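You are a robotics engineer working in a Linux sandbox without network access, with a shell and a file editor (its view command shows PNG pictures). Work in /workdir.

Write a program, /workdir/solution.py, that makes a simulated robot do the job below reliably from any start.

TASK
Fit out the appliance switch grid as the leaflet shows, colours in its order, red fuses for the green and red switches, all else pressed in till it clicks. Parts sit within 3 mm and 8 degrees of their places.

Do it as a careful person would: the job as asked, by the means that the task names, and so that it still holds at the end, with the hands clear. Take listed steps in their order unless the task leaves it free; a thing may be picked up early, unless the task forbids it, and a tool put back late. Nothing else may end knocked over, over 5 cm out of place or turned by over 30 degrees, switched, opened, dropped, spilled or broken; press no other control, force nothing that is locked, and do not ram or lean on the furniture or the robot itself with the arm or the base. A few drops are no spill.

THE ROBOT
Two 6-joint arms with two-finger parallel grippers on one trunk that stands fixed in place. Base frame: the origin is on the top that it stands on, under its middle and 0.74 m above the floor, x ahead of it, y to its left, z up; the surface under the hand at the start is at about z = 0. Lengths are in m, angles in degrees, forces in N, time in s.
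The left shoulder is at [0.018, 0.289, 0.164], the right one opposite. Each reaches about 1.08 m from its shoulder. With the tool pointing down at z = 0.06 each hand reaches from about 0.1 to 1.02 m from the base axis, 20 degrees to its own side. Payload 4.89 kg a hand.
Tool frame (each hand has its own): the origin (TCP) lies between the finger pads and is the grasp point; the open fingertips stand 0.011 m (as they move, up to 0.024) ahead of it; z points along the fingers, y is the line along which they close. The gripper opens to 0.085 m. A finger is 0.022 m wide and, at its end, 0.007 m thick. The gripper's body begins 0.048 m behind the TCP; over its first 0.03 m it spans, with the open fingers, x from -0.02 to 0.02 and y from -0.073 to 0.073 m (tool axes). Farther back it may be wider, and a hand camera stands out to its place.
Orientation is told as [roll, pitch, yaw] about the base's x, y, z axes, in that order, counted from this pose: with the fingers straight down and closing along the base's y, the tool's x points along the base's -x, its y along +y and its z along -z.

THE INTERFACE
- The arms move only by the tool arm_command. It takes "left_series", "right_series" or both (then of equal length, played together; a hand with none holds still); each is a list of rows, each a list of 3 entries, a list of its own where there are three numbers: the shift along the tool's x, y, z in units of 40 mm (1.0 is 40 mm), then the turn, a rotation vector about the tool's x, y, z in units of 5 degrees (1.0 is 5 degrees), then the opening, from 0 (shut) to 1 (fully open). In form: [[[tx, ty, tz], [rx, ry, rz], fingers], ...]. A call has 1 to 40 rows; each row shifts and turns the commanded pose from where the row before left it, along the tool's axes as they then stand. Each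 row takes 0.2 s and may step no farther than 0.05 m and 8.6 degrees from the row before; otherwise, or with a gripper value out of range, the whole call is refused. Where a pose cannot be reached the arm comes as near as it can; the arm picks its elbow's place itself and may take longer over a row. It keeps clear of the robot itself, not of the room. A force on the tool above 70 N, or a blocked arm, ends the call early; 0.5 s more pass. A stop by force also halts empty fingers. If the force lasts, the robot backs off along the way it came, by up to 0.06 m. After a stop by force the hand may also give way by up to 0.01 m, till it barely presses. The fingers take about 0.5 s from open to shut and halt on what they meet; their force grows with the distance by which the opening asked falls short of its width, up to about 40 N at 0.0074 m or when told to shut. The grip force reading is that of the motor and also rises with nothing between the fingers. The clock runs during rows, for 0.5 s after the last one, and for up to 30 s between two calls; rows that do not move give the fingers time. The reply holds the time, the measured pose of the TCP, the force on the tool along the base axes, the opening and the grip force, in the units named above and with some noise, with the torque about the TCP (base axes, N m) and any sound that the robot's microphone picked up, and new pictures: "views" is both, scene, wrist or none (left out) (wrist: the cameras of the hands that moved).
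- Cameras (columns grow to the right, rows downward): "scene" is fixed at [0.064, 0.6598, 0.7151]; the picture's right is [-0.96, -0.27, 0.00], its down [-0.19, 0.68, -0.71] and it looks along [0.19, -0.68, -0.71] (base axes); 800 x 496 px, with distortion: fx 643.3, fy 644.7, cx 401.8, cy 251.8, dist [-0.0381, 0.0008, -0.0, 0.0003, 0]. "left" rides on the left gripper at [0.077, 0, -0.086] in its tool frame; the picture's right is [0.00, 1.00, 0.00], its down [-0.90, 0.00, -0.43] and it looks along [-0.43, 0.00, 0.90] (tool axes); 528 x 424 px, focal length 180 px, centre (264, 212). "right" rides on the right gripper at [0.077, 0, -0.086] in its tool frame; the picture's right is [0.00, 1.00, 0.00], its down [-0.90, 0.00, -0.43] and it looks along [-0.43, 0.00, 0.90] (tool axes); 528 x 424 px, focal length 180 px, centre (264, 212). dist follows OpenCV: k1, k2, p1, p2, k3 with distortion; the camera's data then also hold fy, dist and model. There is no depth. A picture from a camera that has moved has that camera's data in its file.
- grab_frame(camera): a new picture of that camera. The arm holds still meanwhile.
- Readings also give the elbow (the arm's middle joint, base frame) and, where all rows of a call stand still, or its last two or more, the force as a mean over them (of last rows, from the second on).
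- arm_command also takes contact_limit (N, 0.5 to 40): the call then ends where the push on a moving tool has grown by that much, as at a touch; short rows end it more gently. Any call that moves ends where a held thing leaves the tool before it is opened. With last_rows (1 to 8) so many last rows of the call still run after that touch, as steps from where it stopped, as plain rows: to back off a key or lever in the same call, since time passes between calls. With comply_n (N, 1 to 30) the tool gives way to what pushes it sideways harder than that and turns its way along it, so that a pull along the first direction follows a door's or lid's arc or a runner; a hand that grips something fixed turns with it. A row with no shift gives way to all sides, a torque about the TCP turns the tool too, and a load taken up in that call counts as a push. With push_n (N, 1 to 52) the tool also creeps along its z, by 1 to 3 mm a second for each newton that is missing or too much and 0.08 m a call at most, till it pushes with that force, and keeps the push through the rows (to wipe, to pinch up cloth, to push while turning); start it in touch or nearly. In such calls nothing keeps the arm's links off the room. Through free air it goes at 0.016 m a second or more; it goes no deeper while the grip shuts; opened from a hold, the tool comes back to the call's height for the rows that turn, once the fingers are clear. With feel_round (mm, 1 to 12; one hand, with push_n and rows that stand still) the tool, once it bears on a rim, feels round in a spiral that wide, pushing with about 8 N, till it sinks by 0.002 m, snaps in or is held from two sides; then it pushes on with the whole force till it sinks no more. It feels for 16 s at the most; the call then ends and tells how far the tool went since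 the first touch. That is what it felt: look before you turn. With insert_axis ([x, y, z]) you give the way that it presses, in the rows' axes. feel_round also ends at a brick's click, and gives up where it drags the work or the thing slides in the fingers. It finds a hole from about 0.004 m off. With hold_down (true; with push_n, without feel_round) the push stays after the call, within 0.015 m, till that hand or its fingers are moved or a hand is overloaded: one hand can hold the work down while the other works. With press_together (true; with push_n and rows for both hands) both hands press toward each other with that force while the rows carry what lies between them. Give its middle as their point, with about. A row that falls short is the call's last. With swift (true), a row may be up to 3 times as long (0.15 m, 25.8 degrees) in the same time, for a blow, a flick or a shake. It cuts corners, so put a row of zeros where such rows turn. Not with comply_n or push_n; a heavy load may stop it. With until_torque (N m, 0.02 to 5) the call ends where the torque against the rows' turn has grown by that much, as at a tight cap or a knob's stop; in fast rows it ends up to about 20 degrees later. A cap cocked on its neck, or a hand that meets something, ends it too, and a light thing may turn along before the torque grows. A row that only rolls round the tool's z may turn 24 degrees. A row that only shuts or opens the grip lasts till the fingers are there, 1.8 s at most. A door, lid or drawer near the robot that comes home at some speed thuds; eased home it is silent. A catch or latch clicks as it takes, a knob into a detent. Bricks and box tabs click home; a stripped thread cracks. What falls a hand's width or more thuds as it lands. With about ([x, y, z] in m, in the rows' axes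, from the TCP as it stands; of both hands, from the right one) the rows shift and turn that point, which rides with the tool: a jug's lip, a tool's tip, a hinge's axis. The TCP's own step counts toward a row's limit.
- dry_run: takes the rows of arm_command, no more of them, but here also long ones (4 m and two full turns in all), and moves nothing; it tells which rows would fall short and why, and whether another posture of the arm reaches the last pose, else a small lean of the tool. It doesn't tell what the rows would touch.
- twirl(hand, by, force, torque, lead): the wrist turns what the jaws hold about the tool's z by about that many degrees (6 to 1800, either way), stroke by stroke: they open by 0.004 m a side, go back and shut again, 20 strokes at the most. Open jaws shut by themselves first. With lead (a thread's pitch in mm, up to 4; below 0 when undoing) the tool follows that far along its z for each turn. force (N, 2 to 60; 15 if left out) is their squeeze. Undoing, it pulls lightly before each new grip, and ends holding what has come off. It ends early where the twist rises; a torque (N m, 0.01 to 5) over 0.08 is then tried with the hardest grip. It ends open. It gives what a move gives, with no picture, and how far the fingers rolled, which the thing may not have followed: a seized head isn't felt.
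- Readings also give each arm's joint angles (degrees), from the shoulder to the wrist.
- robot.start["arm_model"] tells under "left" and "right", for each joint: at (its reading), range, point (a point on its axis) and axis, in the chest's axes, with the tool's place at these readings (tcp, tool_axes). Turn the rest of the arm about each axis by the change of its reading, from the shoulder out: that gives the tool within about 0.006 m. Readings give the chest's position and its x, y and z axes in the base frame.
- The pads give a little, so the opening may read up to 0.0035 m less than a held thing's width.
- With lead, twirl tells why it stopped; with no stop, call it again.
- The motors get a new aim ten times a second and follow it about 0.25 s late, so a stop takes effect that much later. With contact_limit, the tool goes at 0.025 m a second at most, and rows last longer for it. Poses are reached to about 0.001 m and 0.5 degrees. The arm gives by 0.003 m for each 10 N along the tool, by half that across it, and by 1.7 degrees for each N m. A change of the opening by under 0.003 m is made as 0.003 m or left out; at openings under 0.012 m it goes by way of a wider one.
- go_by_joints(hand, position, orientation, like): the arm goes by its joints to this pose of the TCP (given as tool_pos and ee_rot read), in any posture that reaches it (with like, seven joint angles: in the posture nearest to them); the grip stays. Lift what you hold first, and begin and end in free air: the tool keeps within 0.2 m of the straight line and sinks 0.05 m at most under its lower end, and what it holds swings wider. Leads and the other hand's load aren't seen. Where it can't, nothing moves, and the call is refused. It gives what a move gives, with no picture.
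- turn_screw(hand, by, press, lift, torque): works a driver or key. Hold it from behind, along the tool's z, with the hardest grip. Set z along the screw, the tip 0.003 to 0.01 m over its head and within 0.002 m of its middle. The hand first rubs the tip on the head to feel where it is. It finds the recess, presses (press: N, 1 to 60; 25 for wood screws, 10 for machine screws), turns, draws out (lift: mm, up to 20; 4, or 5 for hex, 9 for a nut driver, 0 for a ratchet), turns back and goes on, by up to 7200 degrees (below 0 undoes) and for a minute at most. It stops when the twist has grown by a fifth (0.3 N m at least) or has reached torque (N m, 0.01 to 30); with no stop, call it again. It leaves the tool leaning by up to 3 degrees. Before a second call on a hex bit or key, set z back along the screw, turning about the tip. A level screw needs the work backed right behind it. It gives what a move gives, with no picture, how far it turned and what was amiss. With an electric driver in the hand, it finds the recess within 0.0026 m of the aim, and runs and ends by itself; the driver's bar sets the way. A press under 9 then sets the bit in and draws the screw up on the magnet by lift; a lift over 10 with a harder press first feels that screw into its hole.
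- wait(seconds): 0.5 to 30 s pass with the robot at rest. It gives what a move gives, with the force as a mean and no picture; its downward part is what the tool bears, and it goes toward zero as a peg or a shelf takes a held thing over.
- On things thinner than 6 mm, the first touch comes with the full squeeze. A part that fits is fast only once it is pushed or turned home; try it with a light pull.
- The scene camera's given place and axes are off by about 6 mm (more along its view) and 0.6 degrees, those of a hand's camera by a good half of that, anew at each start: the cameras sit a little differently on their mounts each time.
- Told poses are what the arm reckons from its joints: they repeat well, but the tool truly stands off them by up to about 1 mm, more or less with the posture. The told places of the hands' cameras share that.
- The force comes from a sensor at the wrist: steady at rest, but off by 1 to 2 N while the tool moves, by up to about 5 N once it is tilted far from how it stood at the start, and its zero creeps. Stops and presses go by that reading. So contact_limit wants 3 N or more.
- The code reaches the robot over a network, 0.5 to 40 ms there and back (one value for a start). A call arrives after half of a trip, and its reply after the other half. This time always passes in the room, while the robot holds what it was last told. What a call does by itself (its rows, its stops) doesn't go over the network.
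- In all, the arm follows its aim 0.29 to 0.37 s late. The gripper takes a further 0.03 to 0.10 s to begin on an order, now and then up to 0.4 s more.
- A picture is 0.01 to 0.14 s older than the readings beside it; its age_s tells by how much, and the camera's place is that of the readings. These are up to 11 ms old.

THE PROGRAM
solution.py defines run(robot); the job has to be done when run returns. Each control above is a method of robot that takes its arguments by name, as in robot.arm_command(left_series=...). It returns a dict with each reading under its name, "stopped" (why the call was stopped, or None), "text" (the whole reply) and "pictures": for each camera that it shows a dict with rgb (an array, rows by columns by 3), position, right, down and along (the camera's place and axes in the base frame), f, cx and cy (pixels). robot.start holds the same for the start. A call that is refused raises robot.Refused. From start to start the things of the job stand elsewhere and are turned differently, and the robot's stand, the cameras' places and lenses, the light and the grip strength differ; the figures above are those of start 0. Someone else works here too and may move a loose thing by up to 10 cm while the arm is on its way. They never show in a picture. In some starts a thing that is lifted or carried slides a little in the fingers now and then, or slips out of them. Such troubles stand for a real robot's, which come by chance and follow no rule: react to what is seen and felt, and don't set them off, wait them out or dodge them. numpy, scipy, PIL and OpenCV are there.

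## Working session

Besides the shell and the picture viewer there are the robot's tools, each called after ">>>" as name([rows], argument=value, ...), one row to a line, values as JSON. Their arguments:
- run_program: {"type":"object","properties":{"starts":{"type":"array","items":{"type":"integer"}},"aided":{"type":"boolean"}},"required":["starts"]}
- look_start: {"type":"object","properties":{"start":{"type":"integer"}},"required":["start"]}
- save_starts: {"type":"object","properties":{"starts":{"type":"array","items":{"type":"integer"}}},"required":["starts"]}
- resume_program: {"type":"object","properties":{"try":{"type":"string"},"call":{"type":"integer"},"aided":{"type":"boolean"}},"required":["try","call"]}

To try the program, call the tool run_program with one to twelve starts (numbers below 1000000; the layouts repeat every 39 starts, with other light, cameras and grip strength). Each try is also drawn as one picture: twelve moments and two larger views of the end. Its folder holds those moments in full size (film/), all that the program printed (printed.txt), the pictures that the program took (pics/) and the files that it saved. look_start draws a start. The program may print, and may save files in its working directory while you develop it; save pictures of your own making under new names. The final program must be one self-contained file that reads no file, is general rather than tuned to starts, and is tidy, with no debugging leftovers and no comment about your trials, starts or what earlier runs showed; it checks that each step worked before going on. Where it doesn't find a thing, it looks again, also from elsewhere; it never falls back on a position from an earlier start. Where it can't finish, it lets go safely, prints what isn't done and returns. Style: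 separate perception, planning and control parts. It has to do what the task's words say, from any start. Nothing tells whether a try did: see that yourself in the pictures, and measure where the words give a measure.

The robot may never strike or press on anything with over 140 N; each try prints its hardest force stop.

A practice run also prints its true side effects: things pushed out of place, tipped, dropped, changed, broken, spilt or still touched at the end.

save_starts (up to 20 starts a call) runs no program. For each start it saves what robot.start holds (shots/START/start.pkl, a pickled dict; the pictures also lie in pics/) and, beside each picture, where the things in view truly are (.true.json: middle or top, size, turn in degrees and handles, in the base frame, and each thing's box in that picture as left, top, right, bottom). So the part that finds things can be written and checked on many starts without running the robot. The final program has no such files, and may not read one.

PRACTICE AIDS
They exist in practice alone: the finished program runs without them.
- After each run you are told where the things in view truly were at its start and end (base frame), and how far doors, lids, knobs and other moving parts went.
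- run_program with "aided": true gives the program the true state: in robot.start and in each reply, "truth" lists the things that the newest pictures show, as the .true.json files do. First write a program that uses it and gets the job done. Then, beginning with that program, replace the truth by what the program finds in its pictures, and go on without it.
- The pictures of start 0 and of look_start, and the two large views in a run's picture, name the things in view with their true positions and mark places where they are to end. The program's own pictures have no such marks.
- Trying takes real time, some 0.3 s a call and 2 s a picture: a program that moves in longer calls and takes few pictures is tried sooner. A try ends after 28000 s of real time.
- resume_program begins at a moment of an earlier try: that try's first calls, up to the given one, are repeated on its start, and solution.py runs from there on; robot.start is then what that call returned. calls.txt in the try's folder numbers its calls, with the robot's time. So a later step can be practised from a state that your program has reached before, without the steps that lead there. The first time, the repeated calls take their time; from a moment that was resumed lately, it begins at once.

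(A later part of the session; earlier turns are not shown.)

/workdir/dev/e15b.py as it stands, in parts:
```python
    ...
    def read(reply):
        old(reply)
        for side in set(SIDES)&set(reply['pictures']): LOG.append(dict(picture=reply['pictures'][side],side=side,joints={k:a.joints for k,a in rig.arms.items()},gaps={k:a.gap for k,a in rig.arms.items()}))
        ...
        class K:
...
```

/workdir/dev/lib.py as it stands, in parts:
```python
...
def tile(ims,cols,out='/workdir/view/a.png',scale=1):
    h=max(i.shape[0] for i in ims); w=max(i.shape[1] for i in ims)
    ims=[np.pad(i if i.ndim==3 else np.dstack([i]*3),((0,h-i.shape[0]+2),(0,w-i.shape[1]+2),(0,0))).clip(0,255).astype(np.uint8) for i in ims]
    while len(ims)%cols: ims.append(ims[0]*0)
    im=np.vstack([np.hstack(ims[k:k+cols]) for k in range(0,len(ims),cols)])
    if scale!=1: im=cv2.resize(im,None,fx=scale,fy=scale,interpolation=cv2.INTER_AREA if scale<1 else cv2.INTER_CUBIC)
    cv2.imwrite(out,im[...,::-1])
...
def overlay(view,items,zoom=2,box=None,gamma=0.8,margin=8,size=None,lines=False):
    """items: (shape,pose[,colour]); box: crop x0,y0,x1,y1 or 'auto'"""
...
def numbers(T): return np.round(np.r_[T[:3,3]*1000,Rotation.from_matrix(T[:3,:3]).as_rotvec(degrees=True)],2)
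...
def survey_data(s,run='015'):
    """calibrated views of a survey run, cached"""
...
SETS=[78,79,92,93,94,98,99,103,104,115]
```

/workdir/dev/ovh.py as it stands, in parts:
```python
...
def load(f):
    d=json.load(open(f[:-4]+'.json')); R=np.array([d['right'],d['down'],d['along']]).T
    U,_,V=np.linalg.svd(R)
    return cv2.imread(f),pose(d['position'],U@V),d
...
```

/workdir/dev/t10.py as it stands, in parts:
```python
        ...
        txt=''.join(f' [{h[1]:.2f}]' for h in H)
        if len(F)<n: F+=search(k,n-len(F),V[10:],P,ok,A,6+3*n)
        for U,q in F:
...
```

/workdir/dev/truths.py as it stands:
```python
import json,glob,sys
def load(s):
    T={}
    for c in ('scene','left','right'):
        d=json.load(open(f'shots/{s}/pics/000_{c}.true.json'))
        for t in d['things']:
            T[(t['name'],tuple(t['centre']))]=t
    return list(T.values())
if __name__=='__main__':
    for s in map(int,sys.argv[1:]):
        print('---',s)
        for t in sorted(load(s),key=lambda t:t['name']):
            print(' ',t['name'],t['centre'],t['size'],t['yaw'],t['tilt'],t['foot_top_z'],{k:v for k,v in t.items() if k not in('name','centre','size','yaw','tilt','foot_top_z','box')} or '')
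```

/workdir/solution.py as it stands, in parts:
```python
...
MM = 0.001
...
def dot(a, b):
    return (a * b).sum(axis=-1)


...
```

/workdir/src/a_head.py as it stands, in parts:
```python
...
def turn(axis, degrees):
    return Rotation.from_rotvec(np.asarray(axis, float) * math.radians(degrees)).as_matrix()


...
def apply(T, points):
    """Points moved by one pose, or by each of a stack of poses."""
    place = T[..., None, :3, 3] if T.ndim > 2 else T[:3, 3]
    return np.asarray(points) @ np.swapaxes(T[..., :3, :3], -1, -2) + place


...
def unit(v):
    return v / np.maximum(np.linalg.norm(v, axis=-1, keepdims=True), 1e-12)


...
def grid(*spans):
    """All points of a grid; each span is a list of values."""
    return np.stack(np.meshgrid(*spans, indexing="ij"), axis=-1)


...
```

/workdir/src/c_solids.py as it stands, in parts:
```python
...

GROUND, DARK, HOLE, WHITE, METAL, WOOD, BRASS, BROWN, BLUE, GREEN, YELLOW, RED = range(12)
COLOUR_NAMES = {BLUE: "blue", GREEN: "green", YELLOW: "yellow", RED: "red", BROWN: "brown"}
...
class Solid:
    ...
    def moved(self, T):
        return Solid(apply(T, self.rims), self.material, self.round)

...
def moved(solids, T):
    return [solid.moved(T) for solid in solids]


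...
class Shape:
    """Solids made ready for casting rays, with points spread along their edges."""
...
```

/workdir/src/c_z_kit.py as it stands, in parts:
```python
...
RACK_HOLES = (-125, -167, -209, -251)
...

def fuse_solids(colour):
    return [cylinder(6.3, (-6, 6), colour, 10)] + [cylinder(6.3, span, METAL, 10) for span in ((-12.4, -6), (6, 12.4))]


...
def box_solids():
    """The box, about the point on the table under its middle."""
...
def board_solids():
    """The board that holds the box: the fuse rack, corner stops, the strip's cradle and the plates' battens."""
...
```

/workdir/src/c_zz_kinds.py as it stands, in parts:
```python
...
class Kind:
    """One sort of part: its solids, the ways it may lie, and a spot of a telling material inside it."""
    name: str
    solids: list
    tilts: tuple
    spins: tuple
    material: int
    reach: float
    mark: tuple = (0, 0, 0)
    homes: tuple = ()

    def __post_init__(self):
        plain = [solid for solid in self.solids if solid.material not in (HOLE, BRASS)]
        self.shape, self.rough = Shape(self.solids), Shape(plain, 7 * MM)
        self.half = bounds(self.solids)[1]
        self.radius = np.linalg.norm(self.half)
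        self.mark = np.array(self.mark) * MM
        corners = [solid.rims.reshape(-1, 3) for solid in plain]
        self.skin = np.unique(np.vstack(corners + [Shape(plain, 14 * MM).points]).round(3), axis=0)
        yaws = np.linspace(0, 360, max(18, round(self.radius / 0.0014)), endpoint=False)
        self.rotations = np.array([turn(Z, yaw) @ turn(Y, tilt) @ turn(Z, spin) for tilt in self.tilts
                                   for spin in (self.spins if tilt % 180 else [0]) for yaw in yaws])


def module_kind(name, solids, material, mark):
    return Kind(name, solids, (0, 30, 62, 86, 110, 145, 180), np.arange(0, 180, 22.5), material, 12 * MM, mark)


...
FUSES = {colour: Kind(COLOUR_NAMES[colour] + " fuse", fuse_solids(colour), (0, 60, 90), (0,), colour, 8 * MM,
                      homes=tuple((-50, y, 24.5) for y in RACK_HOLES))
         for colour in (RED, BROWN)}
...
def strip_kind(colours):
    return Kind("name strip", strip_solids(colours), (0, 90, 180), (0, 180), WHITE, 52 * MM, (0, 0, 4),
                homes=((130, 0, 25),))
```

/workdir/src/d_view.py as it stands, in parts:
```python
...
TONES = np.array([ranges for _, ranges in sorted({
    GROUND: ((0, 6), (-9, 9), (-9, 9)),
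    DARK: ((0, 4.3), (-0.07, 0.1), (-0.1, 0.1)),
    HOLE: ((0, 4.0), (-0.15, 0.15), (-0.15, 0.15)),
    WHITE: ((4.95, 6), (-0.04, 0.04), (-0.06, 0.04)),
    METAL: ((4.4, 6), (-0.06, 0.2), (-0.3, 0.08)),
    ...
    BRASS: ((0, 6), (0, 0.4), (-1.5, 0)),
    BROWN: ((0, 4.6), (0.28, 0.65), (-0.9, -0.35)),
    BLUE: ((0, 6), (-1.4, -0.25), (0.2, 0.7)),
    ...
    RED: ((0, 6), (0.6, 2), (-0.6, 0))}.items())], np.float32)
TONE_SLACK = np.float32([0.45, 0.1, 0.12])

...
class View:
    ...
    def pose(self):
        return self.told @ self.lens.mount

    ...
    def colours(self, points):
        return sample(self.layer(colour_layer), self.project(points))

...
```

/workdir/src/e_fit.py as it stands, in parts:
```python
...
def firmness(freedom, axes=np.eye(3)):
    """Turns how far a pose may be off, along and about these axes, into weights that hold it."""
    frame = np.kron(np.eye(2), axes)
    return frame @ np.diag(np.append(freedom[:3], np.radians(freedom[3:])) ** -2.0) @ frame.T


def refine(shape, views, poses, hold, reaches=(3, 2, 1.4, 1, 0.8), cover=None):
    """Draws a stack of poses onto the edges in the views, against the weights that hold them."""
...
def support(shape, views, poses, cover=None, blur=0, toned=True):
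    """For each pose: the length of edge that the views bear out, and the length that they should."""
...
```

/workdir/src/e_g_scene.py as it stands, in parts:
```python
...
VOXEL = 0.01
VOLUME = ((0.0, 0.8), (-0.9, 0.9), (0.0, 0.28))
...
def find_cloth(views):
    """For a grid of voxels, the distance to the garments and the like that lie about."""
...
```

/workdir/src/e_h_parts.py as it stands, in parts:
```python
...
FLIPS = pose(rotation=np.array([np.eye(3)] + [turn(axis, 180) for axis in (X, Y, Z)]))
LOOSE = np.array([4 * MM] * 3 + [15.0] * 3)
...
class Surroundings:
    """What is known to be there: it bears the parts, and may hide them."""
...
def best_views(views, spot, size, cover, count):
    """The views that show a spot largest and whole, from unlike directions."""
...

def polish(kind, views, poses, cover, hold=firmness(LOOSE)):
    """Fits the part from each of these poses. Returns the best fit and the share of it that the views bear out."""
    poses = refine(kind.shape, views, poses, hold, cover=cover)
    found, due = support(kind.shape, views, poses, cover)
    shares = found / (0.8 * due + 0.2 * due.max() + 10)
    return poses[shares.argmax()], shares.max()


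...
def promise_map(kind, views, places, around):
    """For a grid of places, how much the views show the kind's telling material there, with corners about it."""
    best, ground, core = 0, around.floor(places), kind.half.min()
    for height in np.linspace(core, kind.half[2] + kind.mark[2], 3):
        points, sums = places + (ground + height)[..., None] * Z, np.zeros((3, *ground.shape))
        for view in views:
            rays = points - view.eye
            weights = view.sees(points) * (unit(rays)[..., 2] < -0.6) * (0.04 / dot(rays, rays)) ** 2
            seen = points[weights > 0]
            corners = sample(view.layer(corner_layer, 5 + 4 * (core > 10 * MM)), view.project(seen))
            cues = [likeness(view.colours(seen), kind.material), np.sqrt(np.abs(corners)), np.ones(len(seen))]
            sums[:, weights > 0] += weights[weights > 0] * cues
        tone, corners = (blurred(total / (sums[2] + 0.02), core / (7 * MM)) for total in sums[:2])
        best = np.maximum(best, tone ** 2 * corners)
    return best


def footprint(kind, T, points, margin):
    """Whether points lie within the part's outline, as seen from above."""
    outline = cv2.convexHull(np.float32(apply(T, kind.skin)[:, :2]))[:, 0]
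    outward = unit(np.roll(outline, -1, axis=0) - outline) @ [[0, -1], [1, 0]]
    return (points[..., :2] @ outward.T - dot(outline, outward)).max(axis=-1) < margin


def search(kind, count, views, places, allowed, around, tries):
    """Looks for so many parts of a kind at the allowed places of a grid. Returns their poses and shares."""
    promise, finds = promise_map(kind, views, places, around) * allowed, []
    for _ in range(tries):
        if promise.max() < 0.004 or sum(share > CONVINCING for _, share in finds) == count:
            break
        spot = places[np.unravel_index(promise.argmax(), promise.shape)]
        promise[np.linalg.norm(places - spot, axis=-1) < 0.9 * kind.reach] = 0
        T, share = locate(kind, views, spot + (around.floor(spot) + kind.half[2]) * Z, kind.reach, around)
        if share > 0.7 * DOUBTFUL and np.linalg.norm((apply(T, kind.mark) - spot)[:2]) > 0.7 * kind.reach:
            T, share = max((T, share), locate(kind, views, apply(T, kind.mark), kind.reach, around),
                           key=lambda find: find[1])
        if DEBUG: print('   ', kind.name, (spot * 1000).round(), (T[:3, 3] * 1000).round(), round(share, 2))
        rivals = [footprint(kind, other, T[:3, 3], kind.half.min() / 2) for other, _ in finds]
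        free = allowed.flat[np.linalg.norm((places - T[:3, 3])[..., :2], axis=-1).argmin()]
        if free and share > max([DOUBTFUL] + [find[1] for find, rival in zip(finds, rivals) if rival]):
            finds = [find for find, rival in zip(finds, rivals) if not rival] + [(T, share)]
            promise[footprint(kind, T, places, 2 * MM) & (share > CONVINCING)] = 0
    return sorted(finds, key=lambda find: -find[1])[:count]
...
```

```bash
cd /workdir && cat > dev/t12.py <<'E'
from lib import *
STRIP=strip_kind([BLUE,GREEN,YELLOW,RED]); K={k.name:k for k in [PLATE,HOLDER,CAP,STRIP,*SWITCHES.values(),*FUSES.values()]}; ims=[]
for s,k in ((78,HOLDER),(104,CAP),(103,SWITCHES[YELLOW]),(93,SWITCHES[BLUE]),(93,CAP),(92,HOLDER)):
    V,B,L=survey_data(s); so=moved(box_solids()+board_solids(),B); A=Surroundings(so); F=pickle.load(open(f'/workdir/dev/found{s}.pkl','rb'))
    P=grid(np.arange(B[0,3]-0.2,L[0,3]+0.02,.003),np.arange(B[1,3]-.42,B[1,3]+.42,.003),[0.])[:,:,0]
    C=find_cloth(V[:10]); ok=ndimage.map_coordinates(C,np.moveaxis((P+0.02*Z-np.array(VOLUME)[:,0])/VOXEL,-1,0),order=1)>0.008
    ok&=~((abs(P[...,0]-B[0,3])<0.08)&(abs(P[...,1]-B[1,3])<0.075))
    for n,U in F:
        if n==k.name: break
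        if n.endswith('switch') and k.name.endswith('switch') or n=='name strip' or n.endswith('fuse'): continue
        ok&=~footprint(K[n],U,P,2*MM)
    m=promise_map(k,V[10:],P,A); print(m[ok].max()); im=np.dstack([m*255/m[ok].max()]*3); im[~ok]*=(.6,.2,.2)
    for t in truths.load(s%39):
        if t['name'].split()[-1]==k.name.split()[-1] and t['name'].split()[0]==k.name.split()[0]:
            i,j=np.round((np.array(t['centre'][:2])-P[0,0,:2])/.003).astype(int); im[i,j]=(0,255,0)
    ims.append(im[::-1,::-1])
tile(ims,2,scale=2.4)
E
python dev/t12.py
```

```text
0.2661777746877634
0.33924303601651223
0.03351459739349271
0.10511125706270086
0.284308784388771
0.2286554604449101
```

View /workdir/view/a.png

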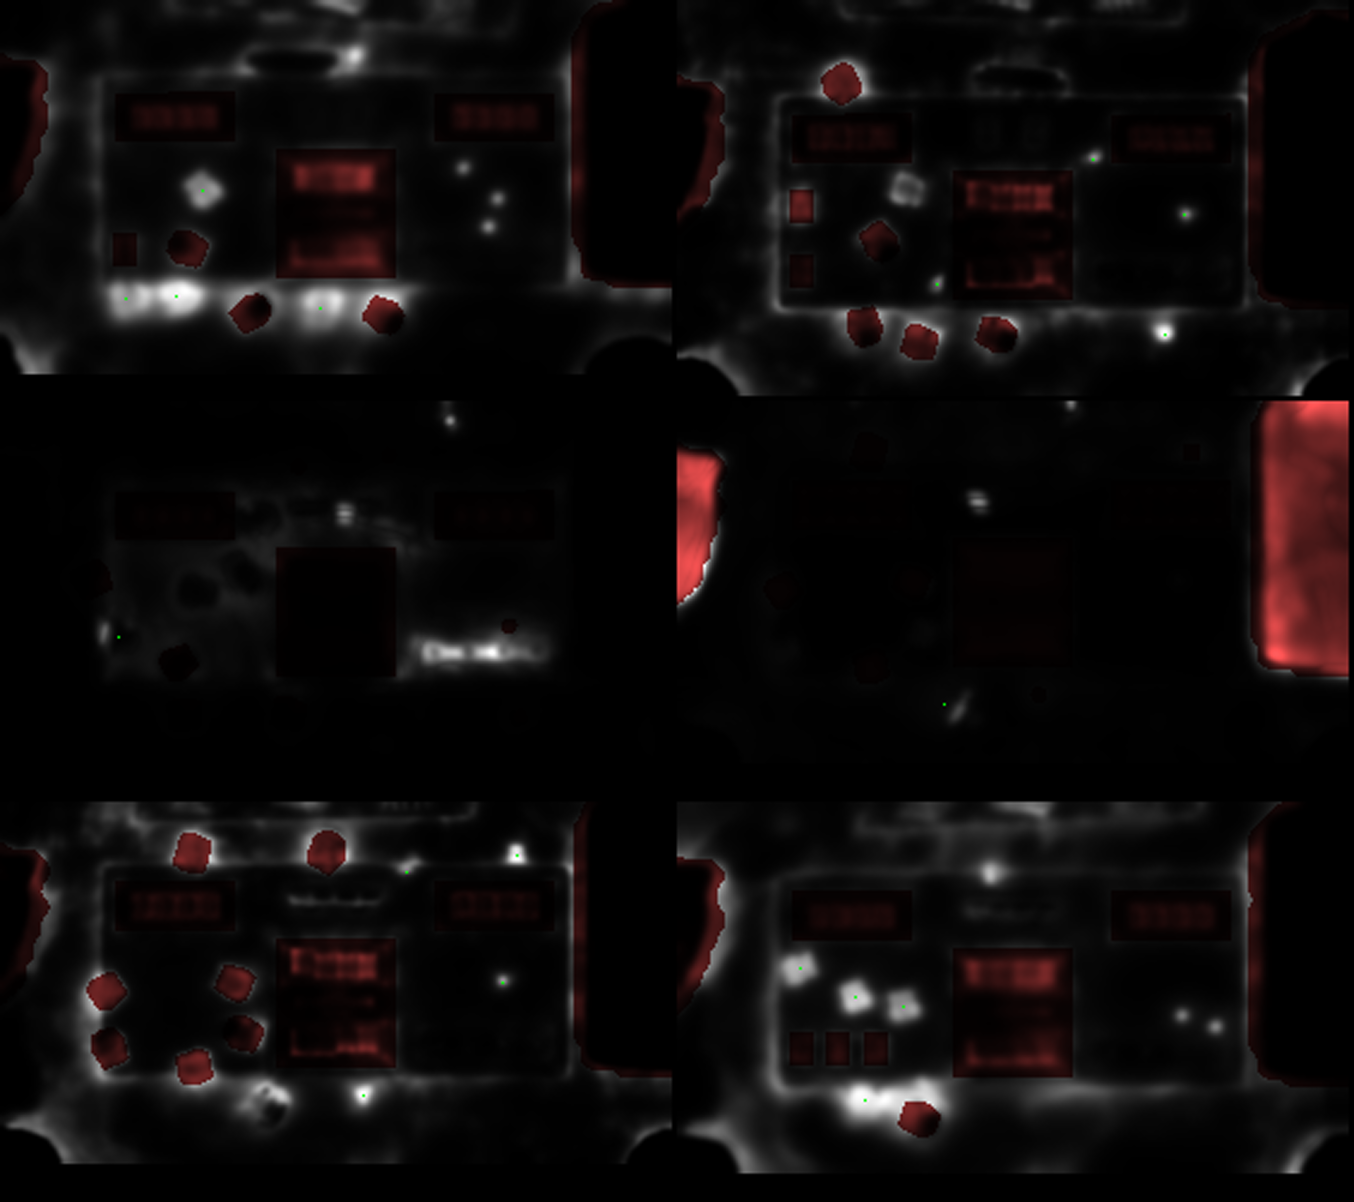

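```bash
cd /workdir && python - <<'E'
s=open('src/e_h_parts.py').read()
s=s.replace('''        best = np.maximum(best, tone ** 2 * corners)
    return best
''','''        best = np.maximum(best, tone ** 2 * corners)
    return best * np.where(best == ndimage.maximum_filter(best, 5), 1, 0.4)
''').replace("promise.max() < 0.004","promise.max() < 0.002")
s=s.replace('''def polish(kind''','''def hue_match(views, point, colours):
    """For each of these colours, the cosine between its hue and what the views show at a point."""
    red, green, blue = np.log([view.colours(point) + 8 for view in views]).sum(axis=0)
    return unit(HUES[list(colours)]) @ unit(np.array([red - green, blue - green]))


def polish(kind''')
s=s.replace('''    return poses[shares.argmax()], shares.max()
''','''    best = poses[shares.argmax()]
    if kind.material in kind.family:
        shares *= kind.family[hue_match(views, apply(best, kind.mark), kind.family).argmax()] == kind.material
    return best, shares.max() / kind.clarity
''')
open('src/e_h_parts.py','w').write(s)
s=open('src/d_view.py').read()
s=s.replace("    BROWN: ((0, 4.6)","    SLEEVE: ((0, 5), (0.25, 2), (-0.9, 0)),\n    BROWN: ((0, 4.6)")
s=s.replace("TONE_SLACK =","HUES = TONES[:, 1:].mean(axis=2)\nTONE_SLACK =")
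open('src/d_view.py','w').write(s)
s=open('src/c_solids.py').read()
s=s.replace("BRASS, BROWN, BLUE, GREEN, YELLOW, RED = range(12)","BRASS, SLEEVE, BROWN, BLUE, GREEN, YELLOW, RED = range(13)")
open('src/c_solids.py','w').write(s)
s=open('src/c_z_kit.py').read()
s=s.replace("def fuse_solids(colour)","def fuse_solids()").replace("(-6, 6), colour, 10)","(-6, 6), SLEEVE, 10)")
open('src/c_z_kit.py','w').write(s)
s=open('src/c_zz_kinds.py').read()
s=s.replace("    homes: tuple = ()\n","    homes: tuple = ()\n    family: tuple = ()\n    clarity: float = 1.0\n")
s=s.replace("fuse_solids(colour)","fuse_solids()").replace("for y in RACK_HOLES))","for y in RACK_HOLES), family=(RED, BROWN), clarity=0.7)").replace("12 * MM, mark)","12 * MM, mark,\n                family=(BLUE, GREEN, YELLOW, RED))")
open('src/c_zz_kinds.py','w').write(s)
s=open('dev/t10.py').read()
s=s.replace("ok,A,6+3*n)","ndimage.binary_erosion(ok,iterations=int(k.half.min()/4/MM) if not k.mark.any() else 1,border_value=1),A,10+3*n)")
open('dev/t10.py','w').write(s)
E
time (python dev/t10.py 78 79 92 93 94 & python dev/t10.py 98 103 104 115; wait)
```

```text
98 cpla 1s [0.71] [0.72] 0.71? 0.72 | bswi 3s 0.44 | gswi 2s 0.46 | yswi 2s 0.46 | rswi 4s 0.45 | fhol 14s 0.52 0.51 0.47 0.40 | fcap 2s 0.64 0.55 0.47 0.43? | rfus 0s [0.36] [0.00] [0.00] [0.37] 0.36 0.37 | bfus 1s [0.00] [0.41] [0.42] [0.00] 0.41 0.42 | nstr 0s [0.43] 0.43? | {'red switch': 0.1, 'fuse holder': 0.2}
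78 cpla 1s [0.80] [0.67] 0.80? 0.67? | bswi 3s 0.49 | gswi 2s 0.53 | yswi 2s 0.49 | rswi 2s 0.46 | fhol 16s 0.51 0.51 0.49 0.44 | fcap 2s 0.55 0.51 0.47 0.46 | rfus 0s [0.28] [0.00] [0.00] [0.29] 0.28 0.29 | bfus 0s [0.00] [0.36] [0.41] [0.00] 0.36 0.41 | nstr 8s [0.01] 0.36? | {'fuse holder': 0.23}
103 cpla 1s [0.83] [0.78] 0.83? 0.78 | bswi 5s 0.43 | gswi 4s 0.50 | yswi 10s 0.49 | rswi 2s 0.45 | fhol 25s 0.51 0.50? 0.47 0.47? | fcap 2s 0.73 0.65 0.57 0.48 | rfus 0s [0.43] [0.00] [0.00] [0.33] 0.43 0.33 | bfus 0s [0.00] [0.50] [0.47] [0.00] 0.50 0.47 | nstr 0s [0.50] 0.50 | {'blue switch': 0, 'green switch': 0, 'yellow switch': 0.14, 'fuse holder': 0.18}
79 cpla 1s [0.76] [0.76] 0.76 0.76 | bswi 3s 0.43 | gswi 2s 0.42 | yswi 2s 0.58 | rswi 2s 0.49 | fhol 37s 0.48 0.45 0.38 MISS | fcap 4s 0.60 0.55 0.45 0.38 | rfus 0s [0.31] [0.00] [0.00] [0.29] 0.31? 0.29? | bfus 0s [0.00] [0.42] [0.29] [0.00] 0.42? 0.29? | nstr 7s [0.01] 0.48 | {'fuse holder': 0.22, 'fuse cap': 0.23}
104 cpla 1s [0.72] [0.67] 0.72 0.67 | bswi 3s 0.43 | gswi 2s 0.47 | yswi 2s 0.45 | rswi 2s 0.54 | fhol 12s 0.57 0.49 0.48 0.46 | fcap 2s 0.72 0.47 0.47 0.39 | rfus 0s [0.34] [0.00] [0.00] [0.33] 0.34? 0.33? | bfus 0s [0.00] [0.36] [0.36] [0.00] 0.36? 0.36? | nstr 7s [0.01] 0.59 | {'fuse holder': 0.25}
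115 cpla 1s [0.76] [0.73] 0.76 0.73 | bswi 3s 0.49 | gswi 2s 0.40 | yswi 2s 0.42 | rswi 2s 0.48 | fhol 15s 0.50 0.44 0.44 0.41 | fcap 2s 0.65 0.51 0.48 0.42 | rfus 1s [0.00] [0.00] [0.00] [0.32] 0.32? MISS | bfus 0s [0.35] [0.40] [0.41] [0.00] 0.35? 0.40? | nstr 8s [0.02] 0.50 | {'fuse holder': 0.28}
92 cpla 1s [0.79] [0.72] 0.79 0.72 | bswi 3s 0.38 | gswi 2s 0.45 | yswi 2s 0.37 | rswi 2s 0.40 | fhol 40s 0.49 0.42 0.35 0.34 | fcap 9s 0.45 0.42 0.42 0.39 | rfus 0s [0.46] [0.00] [0.00] [0.51] 0.46? 0.51 | bfus 0s [0.00] [0.52] [0.51] [0.00] 0.52? 0.51 | nstr 0s [0.47] 0.47? | {'fuse holder': 0.18, 'fuse cap': 0.3}
93 cpla 1s [0.78] [0.73] 0.78? 0.73? | bswi 6s 0.43 | gswi 4s 0.45 | yswi 2s 0.54 | rswi 4s 0.41 | fhol 15s 0.51 0.49 0.48 0.44 | fcap 3s 0.63 0.63 0.49 0.44 | rfus 0s [0.40] [0.00] [0.00] [0.29] 0.40 0.29 | bfus 0s [0.00] [0.41] [0.40] [0.00] 0.41 0.40 | nstr 0s [0.49] 0.49? | {'blue switch': 0.12, 'green switch': 0.1, 'red switch': 0.18, 'fuse holder': 0.14, 'fuse cap': 0.12}
94 cpla 1s [0.76] [0.71] 0.76? 0.71 | bswi 3s 0.45 | gswi 2s 0.46 | yswi 2s 0.45 | rswi 2s 0.46 | fhol 9s 0.50 0.49 0.48 0.44 | fcap 2s 0.59? 0.52 0.44 0.39 | rfus 0s [0.29] [0.00] [0.00] [0.30] 0.29 0.30 | bfus 0s [0.00] [0.32] [0.36] [0.00] 0.32 0.36 | nstr 0s [0.48] 0.48? | {}
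real	3m36.419s
user	6m0.490s
sys	0m1.369s
```

```bash
cd /workdir && python - <<'E'
s=open('src/e_h_parts.py').read()
a=s.index('def hue_match'); b=s.index('def polish')
s=s[:a]+'''def hue_match(views, points, colours):
    """For each of these colours, the cosine between its hue and the fullest that the views show at the points."""
    red, green, blue = np.log(np.vstack([view.colours(points) + 8 for view in views])).T
    hues = np.column_stack([red - green, blue - green])
    return unit(HUES[list(colours)]) @ unit(dot(hues, hues) @ hues)


'''+s[b:]
s=s.replace('''        shares *= kind.family[hue_match(views, apply(best, kind.mark), kind.family).argmax()] == kind.material
''','''        hues = hue_match(views, apply(best, kind.mark + np.outer([-2.5, 0, 2.5], MM * Z)), kind.family)
        shares *= kind.family[hues.argmax()] == kind.material
''')
open('src/e_h_parts.py','w').write(s)
E
cat > dev/t14.py <<'E'
from lib import *
ims=[]
print(np.degrees(np.arctan2(HUES[:,1],HUES[:,0])).round())
for s in SETS:
    if s==99: continue
    V,B,L=survey_data(s); F=pickle.load(open(f'/workdir/dev/found{s}.pkl','rb')); cov=Shape(moved(box_solids()+board_solids(),B)); a=[]
    for y in RACK_HOLES:
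        T=B@pose((-.05,y*MM,.0245)); W=best_views(V[10:],T[:3,3],.01,cov,6); P=apply(T,np.outer([-2.5,0,2.5],MM*Z))
        r,g,b=np.log(np.vstack([v.colours(P)+8 for v in W])).T; h=np.c_[r-g,b-g]; h=dot(h,h)@h; a.append(round(math.degrees(math.atan2(h[1],h[0]))))
    print(s,a)
    for n,T in F:
        if n=='fuse cap' and T[2,2]<0.5:
            W=best_views(V[10:],T[:3,3],.01,cov,6); f,d=support(CAP.shape,W,refine(CAP.shape,W,T@FLIPS[:2],firmness(LOOSE)),cov); print('  cap',numbers(T),f/d)
            ims+=[overlay(v,[(CAP.shape,T)],box='auto',size=200,margin=5,gamma=.6) for v in W]
tile(ims,6)
E
python dev/t14.py
```

```text
[   0.    0.    0.  -90.  -58.  -62.  -75.  -22.  -53.  151. -143.  -84.  -13.]
78 [-19, -53, -54, -23]
79 [-23, -51, -57, -29]
92 [-22, -50, -51, -23]
93 [-12, -46, -48, -19]
  cap [ 476.6  -215.13    9.09   -4.62  -90.23    1.95] [0.6517 0.6204]
94 [-21, -53, -56, -25]
  cap [ 163.75 -262.34    9.84  168.44  -60.74   -0.02] [0.6026 0.5851]
  cap [ 479.86 -102.08    8.88  128.85   -4.5  -122.74] [0.5766 0.5798]
98 [-27, -56, -58, -26]
  cap [ 181.99 -294.68    8.8   126.23   -6.42  125.43] [0.6546 0.6195]
103 [-23, -48, -45, -21]
  cap [ 107.83 -170.25    8.39   85.89  -56.46   90.9 ] [0.7261 0.6596]
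104 [-15, -38, -47, -19]
  cap [ 166.   -181.84    9.93  -90.34 -155.59    0.35] [0.737 0.734]
115 [-34, -61, -60, -30]
  cap [ 496.68 -181.1     9.62  114.69  136.78    3.05] [0.6626 0.7081]
```

View /workdir/view/a.png

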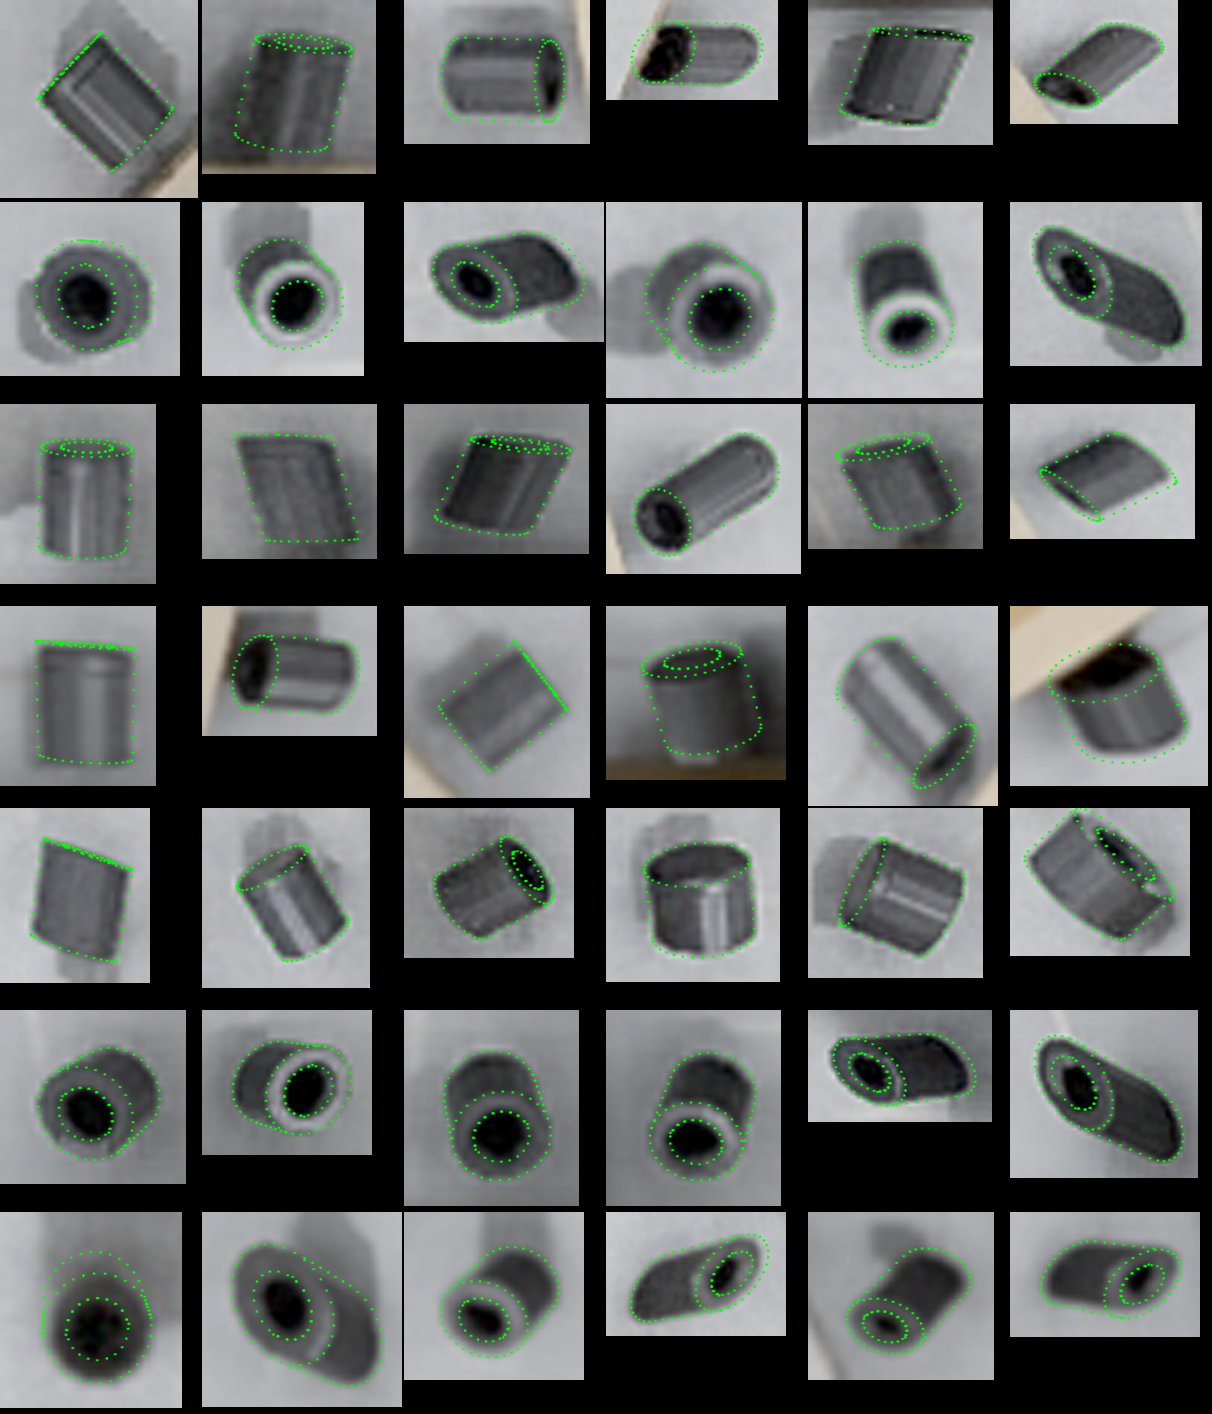

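```bash
cd /workdir && cat > dev/t14.py <<'E'
from lib import *
def hollow(views,T,hole,r):
    ring=np.array([turn(Z,a)@X for a in range(0,360,45)]); out=[]
    for v in views:
        c=apply(T,hole); face=unit(v.eye-c)@T[:3,2]*np.sign(hole[2])
        if face>0.15:
            rim=np.median(v.colours(apply(T,hole+r*ring)).mean(1)); mid=v.colours(apply(T,hole+0.2*r*ring)).mean()
            out.append((round(float(face),2),round(float(np.log((rim+8)/(mid+8))),2)))
    return out
for s in SETS:
    if s==99: continue
    V,B,L=survey_data(s); F=pickle.load(open(f'/workdir/dev/found{s}.pkl','rb')); cov=Shape(moved(box_solids()+board_solids(),B)); a=[]
    for y in RACK_HOLES:
        T=B@pose((-.05,y*MM,.0245)); W=best_views(V[10:],T[:3,3],.01,cov,6); P=apply(T,np.outer([-2.5,0,2.5],MM*Z))
        r,g,b=np.log(np.vstack([v.colours(P)+8 for v in W])).T; h=np.c_[r-g,b-g]; w=dot(h,h); a.append(np.round(w@np.c_[h,r]/w.sum(),2).tolist())
    print(s,a)
    for n,T in F:
        if n=='fuse cap' and (T[2,2]<0.5 or s in(78,92)):
            W=best_views(V[10:],T[:3,3],.01,cov,6); print('   ',round(T[2,2]),hollow(W,T,np.array([0,0,-.0087]),.0058),'|',hollow(W,T,np.array([0,0,.0087]),.0058))
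E
python dev/t14.py
```

```text
78 [[1.6299999952316284, -0.5699999928474426, 4.46999979019165], [0.5099999904632568, -0.6899999976158142, 3.759999990463257], [0.5299999713897705, -0.7200000286102295, 3.7899999618530273], [1.6299999952316284, -0.7099999785423279, 4.71999979019165]]
    1 [] | [(0.97, -0.06), (0.77, 0.0), (0.74, -0.01), (0.77, 0.01), (0.7, -0.01), (0.58, 0.01)]
    1 [] | [(1.0, 0.02), (0.76, -0.02), (0.78, 0.01), (0.75, 0.01), (0.74, 0.04), (0.73, 0.05)]
    1 [] | [(0.96, -0.02), (0.85, -0.02), (0.83, -0.0), (0.69, 0.01), (0.79, 0.02), (0.73, 0.07)]
    1 [] | [(0.92, -0.01), (0.88, 0.01), (0.86, -0.01), (0.77, 0.0), (0.78, -0.01), (0.69, 0.03)]
79 [[1.4500000476837158, -0.6200000047683716, 4.340000152587891], [0.5199999809265137, -0.6399999856948853, 3.569999933242798], [0.5299999713897705, -0.8100000023841858, 3.8299999237060547], [1.3300000429153442, -0.7400000095367432, 4.5]]
92 [[1.440000057220459, -0.5799999833106995, 4.300000190734863], [0.6100000143051147, -0.7300000190734863, 3.6600000858306885], [0.5699999928474426, -0.7099999785423279, 3.6700000762939453], [1.559999942779541, -0.6700000166893005, 4.619999885559082]]
    1 [] | [(0.96, -0.02), (0.87, -0.02), (0.84, 0.01), (0.89, 0.0), (0.86, 0.01), (0.75, 0.02)]
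    1 [] | [(0.91, 0.14), (0.91, -0.03), (0.82, -0.01), (0.71, -0.01), (0.77, 0.01), (0.62, 0.03)]
    1 [] | [(0.84, 0.01), (0.78, -0.04), (0.8, 0.03), (0.64, -0.04), (0.65, -0.03), (0.8, 0.01)]
    1 [] | [(0.9, 0.01), (0.88, 0.0), (0.62, -0.0), (0.62, 0.1), (0.57, 0.03), (0.88, -0.04)]
93 [[1.4600000381469727, -0.3199999928474426, 4.0], [0.5899999737739563, -0.6100000143051147, 3.5399999618530273], [0.5799999833106995, -0.6499999761581421, 3.609999895095825], [1.5399999618530273, -0.5299999713897705, 4.440000057220459]]
    0 [(0.17, -0.07)] | [(0.34, 0.84), (0.72, 0.47), (0.42, 0.32)]
94 [[1.5199999809265137, -0.5699999928474426, 4.489999771118164], [0.5099999904632568, -0.6800000071525574, 3.7300000190734863], [0.46000000834465027, -0.6800000071525574, 3.890000104904175], [1.4600000381469727, -0.6700000166893005, 4.670000076293945]]
    -1 [(0.98, 1.75), (0.94, 2.5), (0.71, 1.69), (0.95, 2.19), (0.79, 2.34), (0.7, 1.48)] | []
    0 [(0.19, 0.09), (0.16, 0.16), (0.29, 0.46)] | [(0.51, 0.55), (0.22, 0.41)]
98 [[1.3600000143051147, -0.6899999976158142, 4.429999828338623], [0.5199999809265137, -0.7799999713897705, 3.880000114440918], [0.49000000953674316, -0.7699999809265137, 3.8399999141693115], [1.3300000429153442, -0.6499999761581421, 4.510000228881836]]
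    0 [(0.4, 0.37)] | [(0.51, 0.74), (0.29, 0.68), (0.67, 1.38)]
103 [[1.3700000047683716, -0.5699999928474426, 4.380000114440918], [0.5600000023841858, -0.6200000047683716, 3.6500000953674316], [0.5299999713897705, -0.5199999809265137, 3.6500000953674316], [1.6399999856948853, -0.6100000143051147, 4.619999885559082]]
    0 [(0.4, 0.99), (0.44, 1.03)] | [(0.26, 0.12), (0.54, 0.29), (0.27, -0.07)]
104 [[1.690000057220459, -0.4399999976158142, 4.309999942779541], [0.5600000023841858, -0.4399999976158142, 3.2799999713897705], [0.5299999713897705, -0.5699999928474426, 3.5899999141693115], [1.6399999856948853, -0.5799999833106995, 4.559999942779541]]
    -1 [(0.92, 1.67), (0.91, 2.46), (0.89, 1.57), (0.83, 1.96), (0.64, 1.64), (0.72, 1.5)] | []
115 [[1.2200000286102295, -0.8199999928474426, 4.639999866485596], [0.47999998927116394, -0.8700000047683716, 4.0], [0.47999998927116394, -0.8199999928474426, 3.9100000858306885], [1.1699999570846558, -0.6800000071525574, 4.539999961853027]]
    -1 [(0.97, 1.25), (0.88, 1.85), (0.83, 1.99), (0.71, 1.23), (0.62, 1.2), (0.7, 1.25)] | []
```

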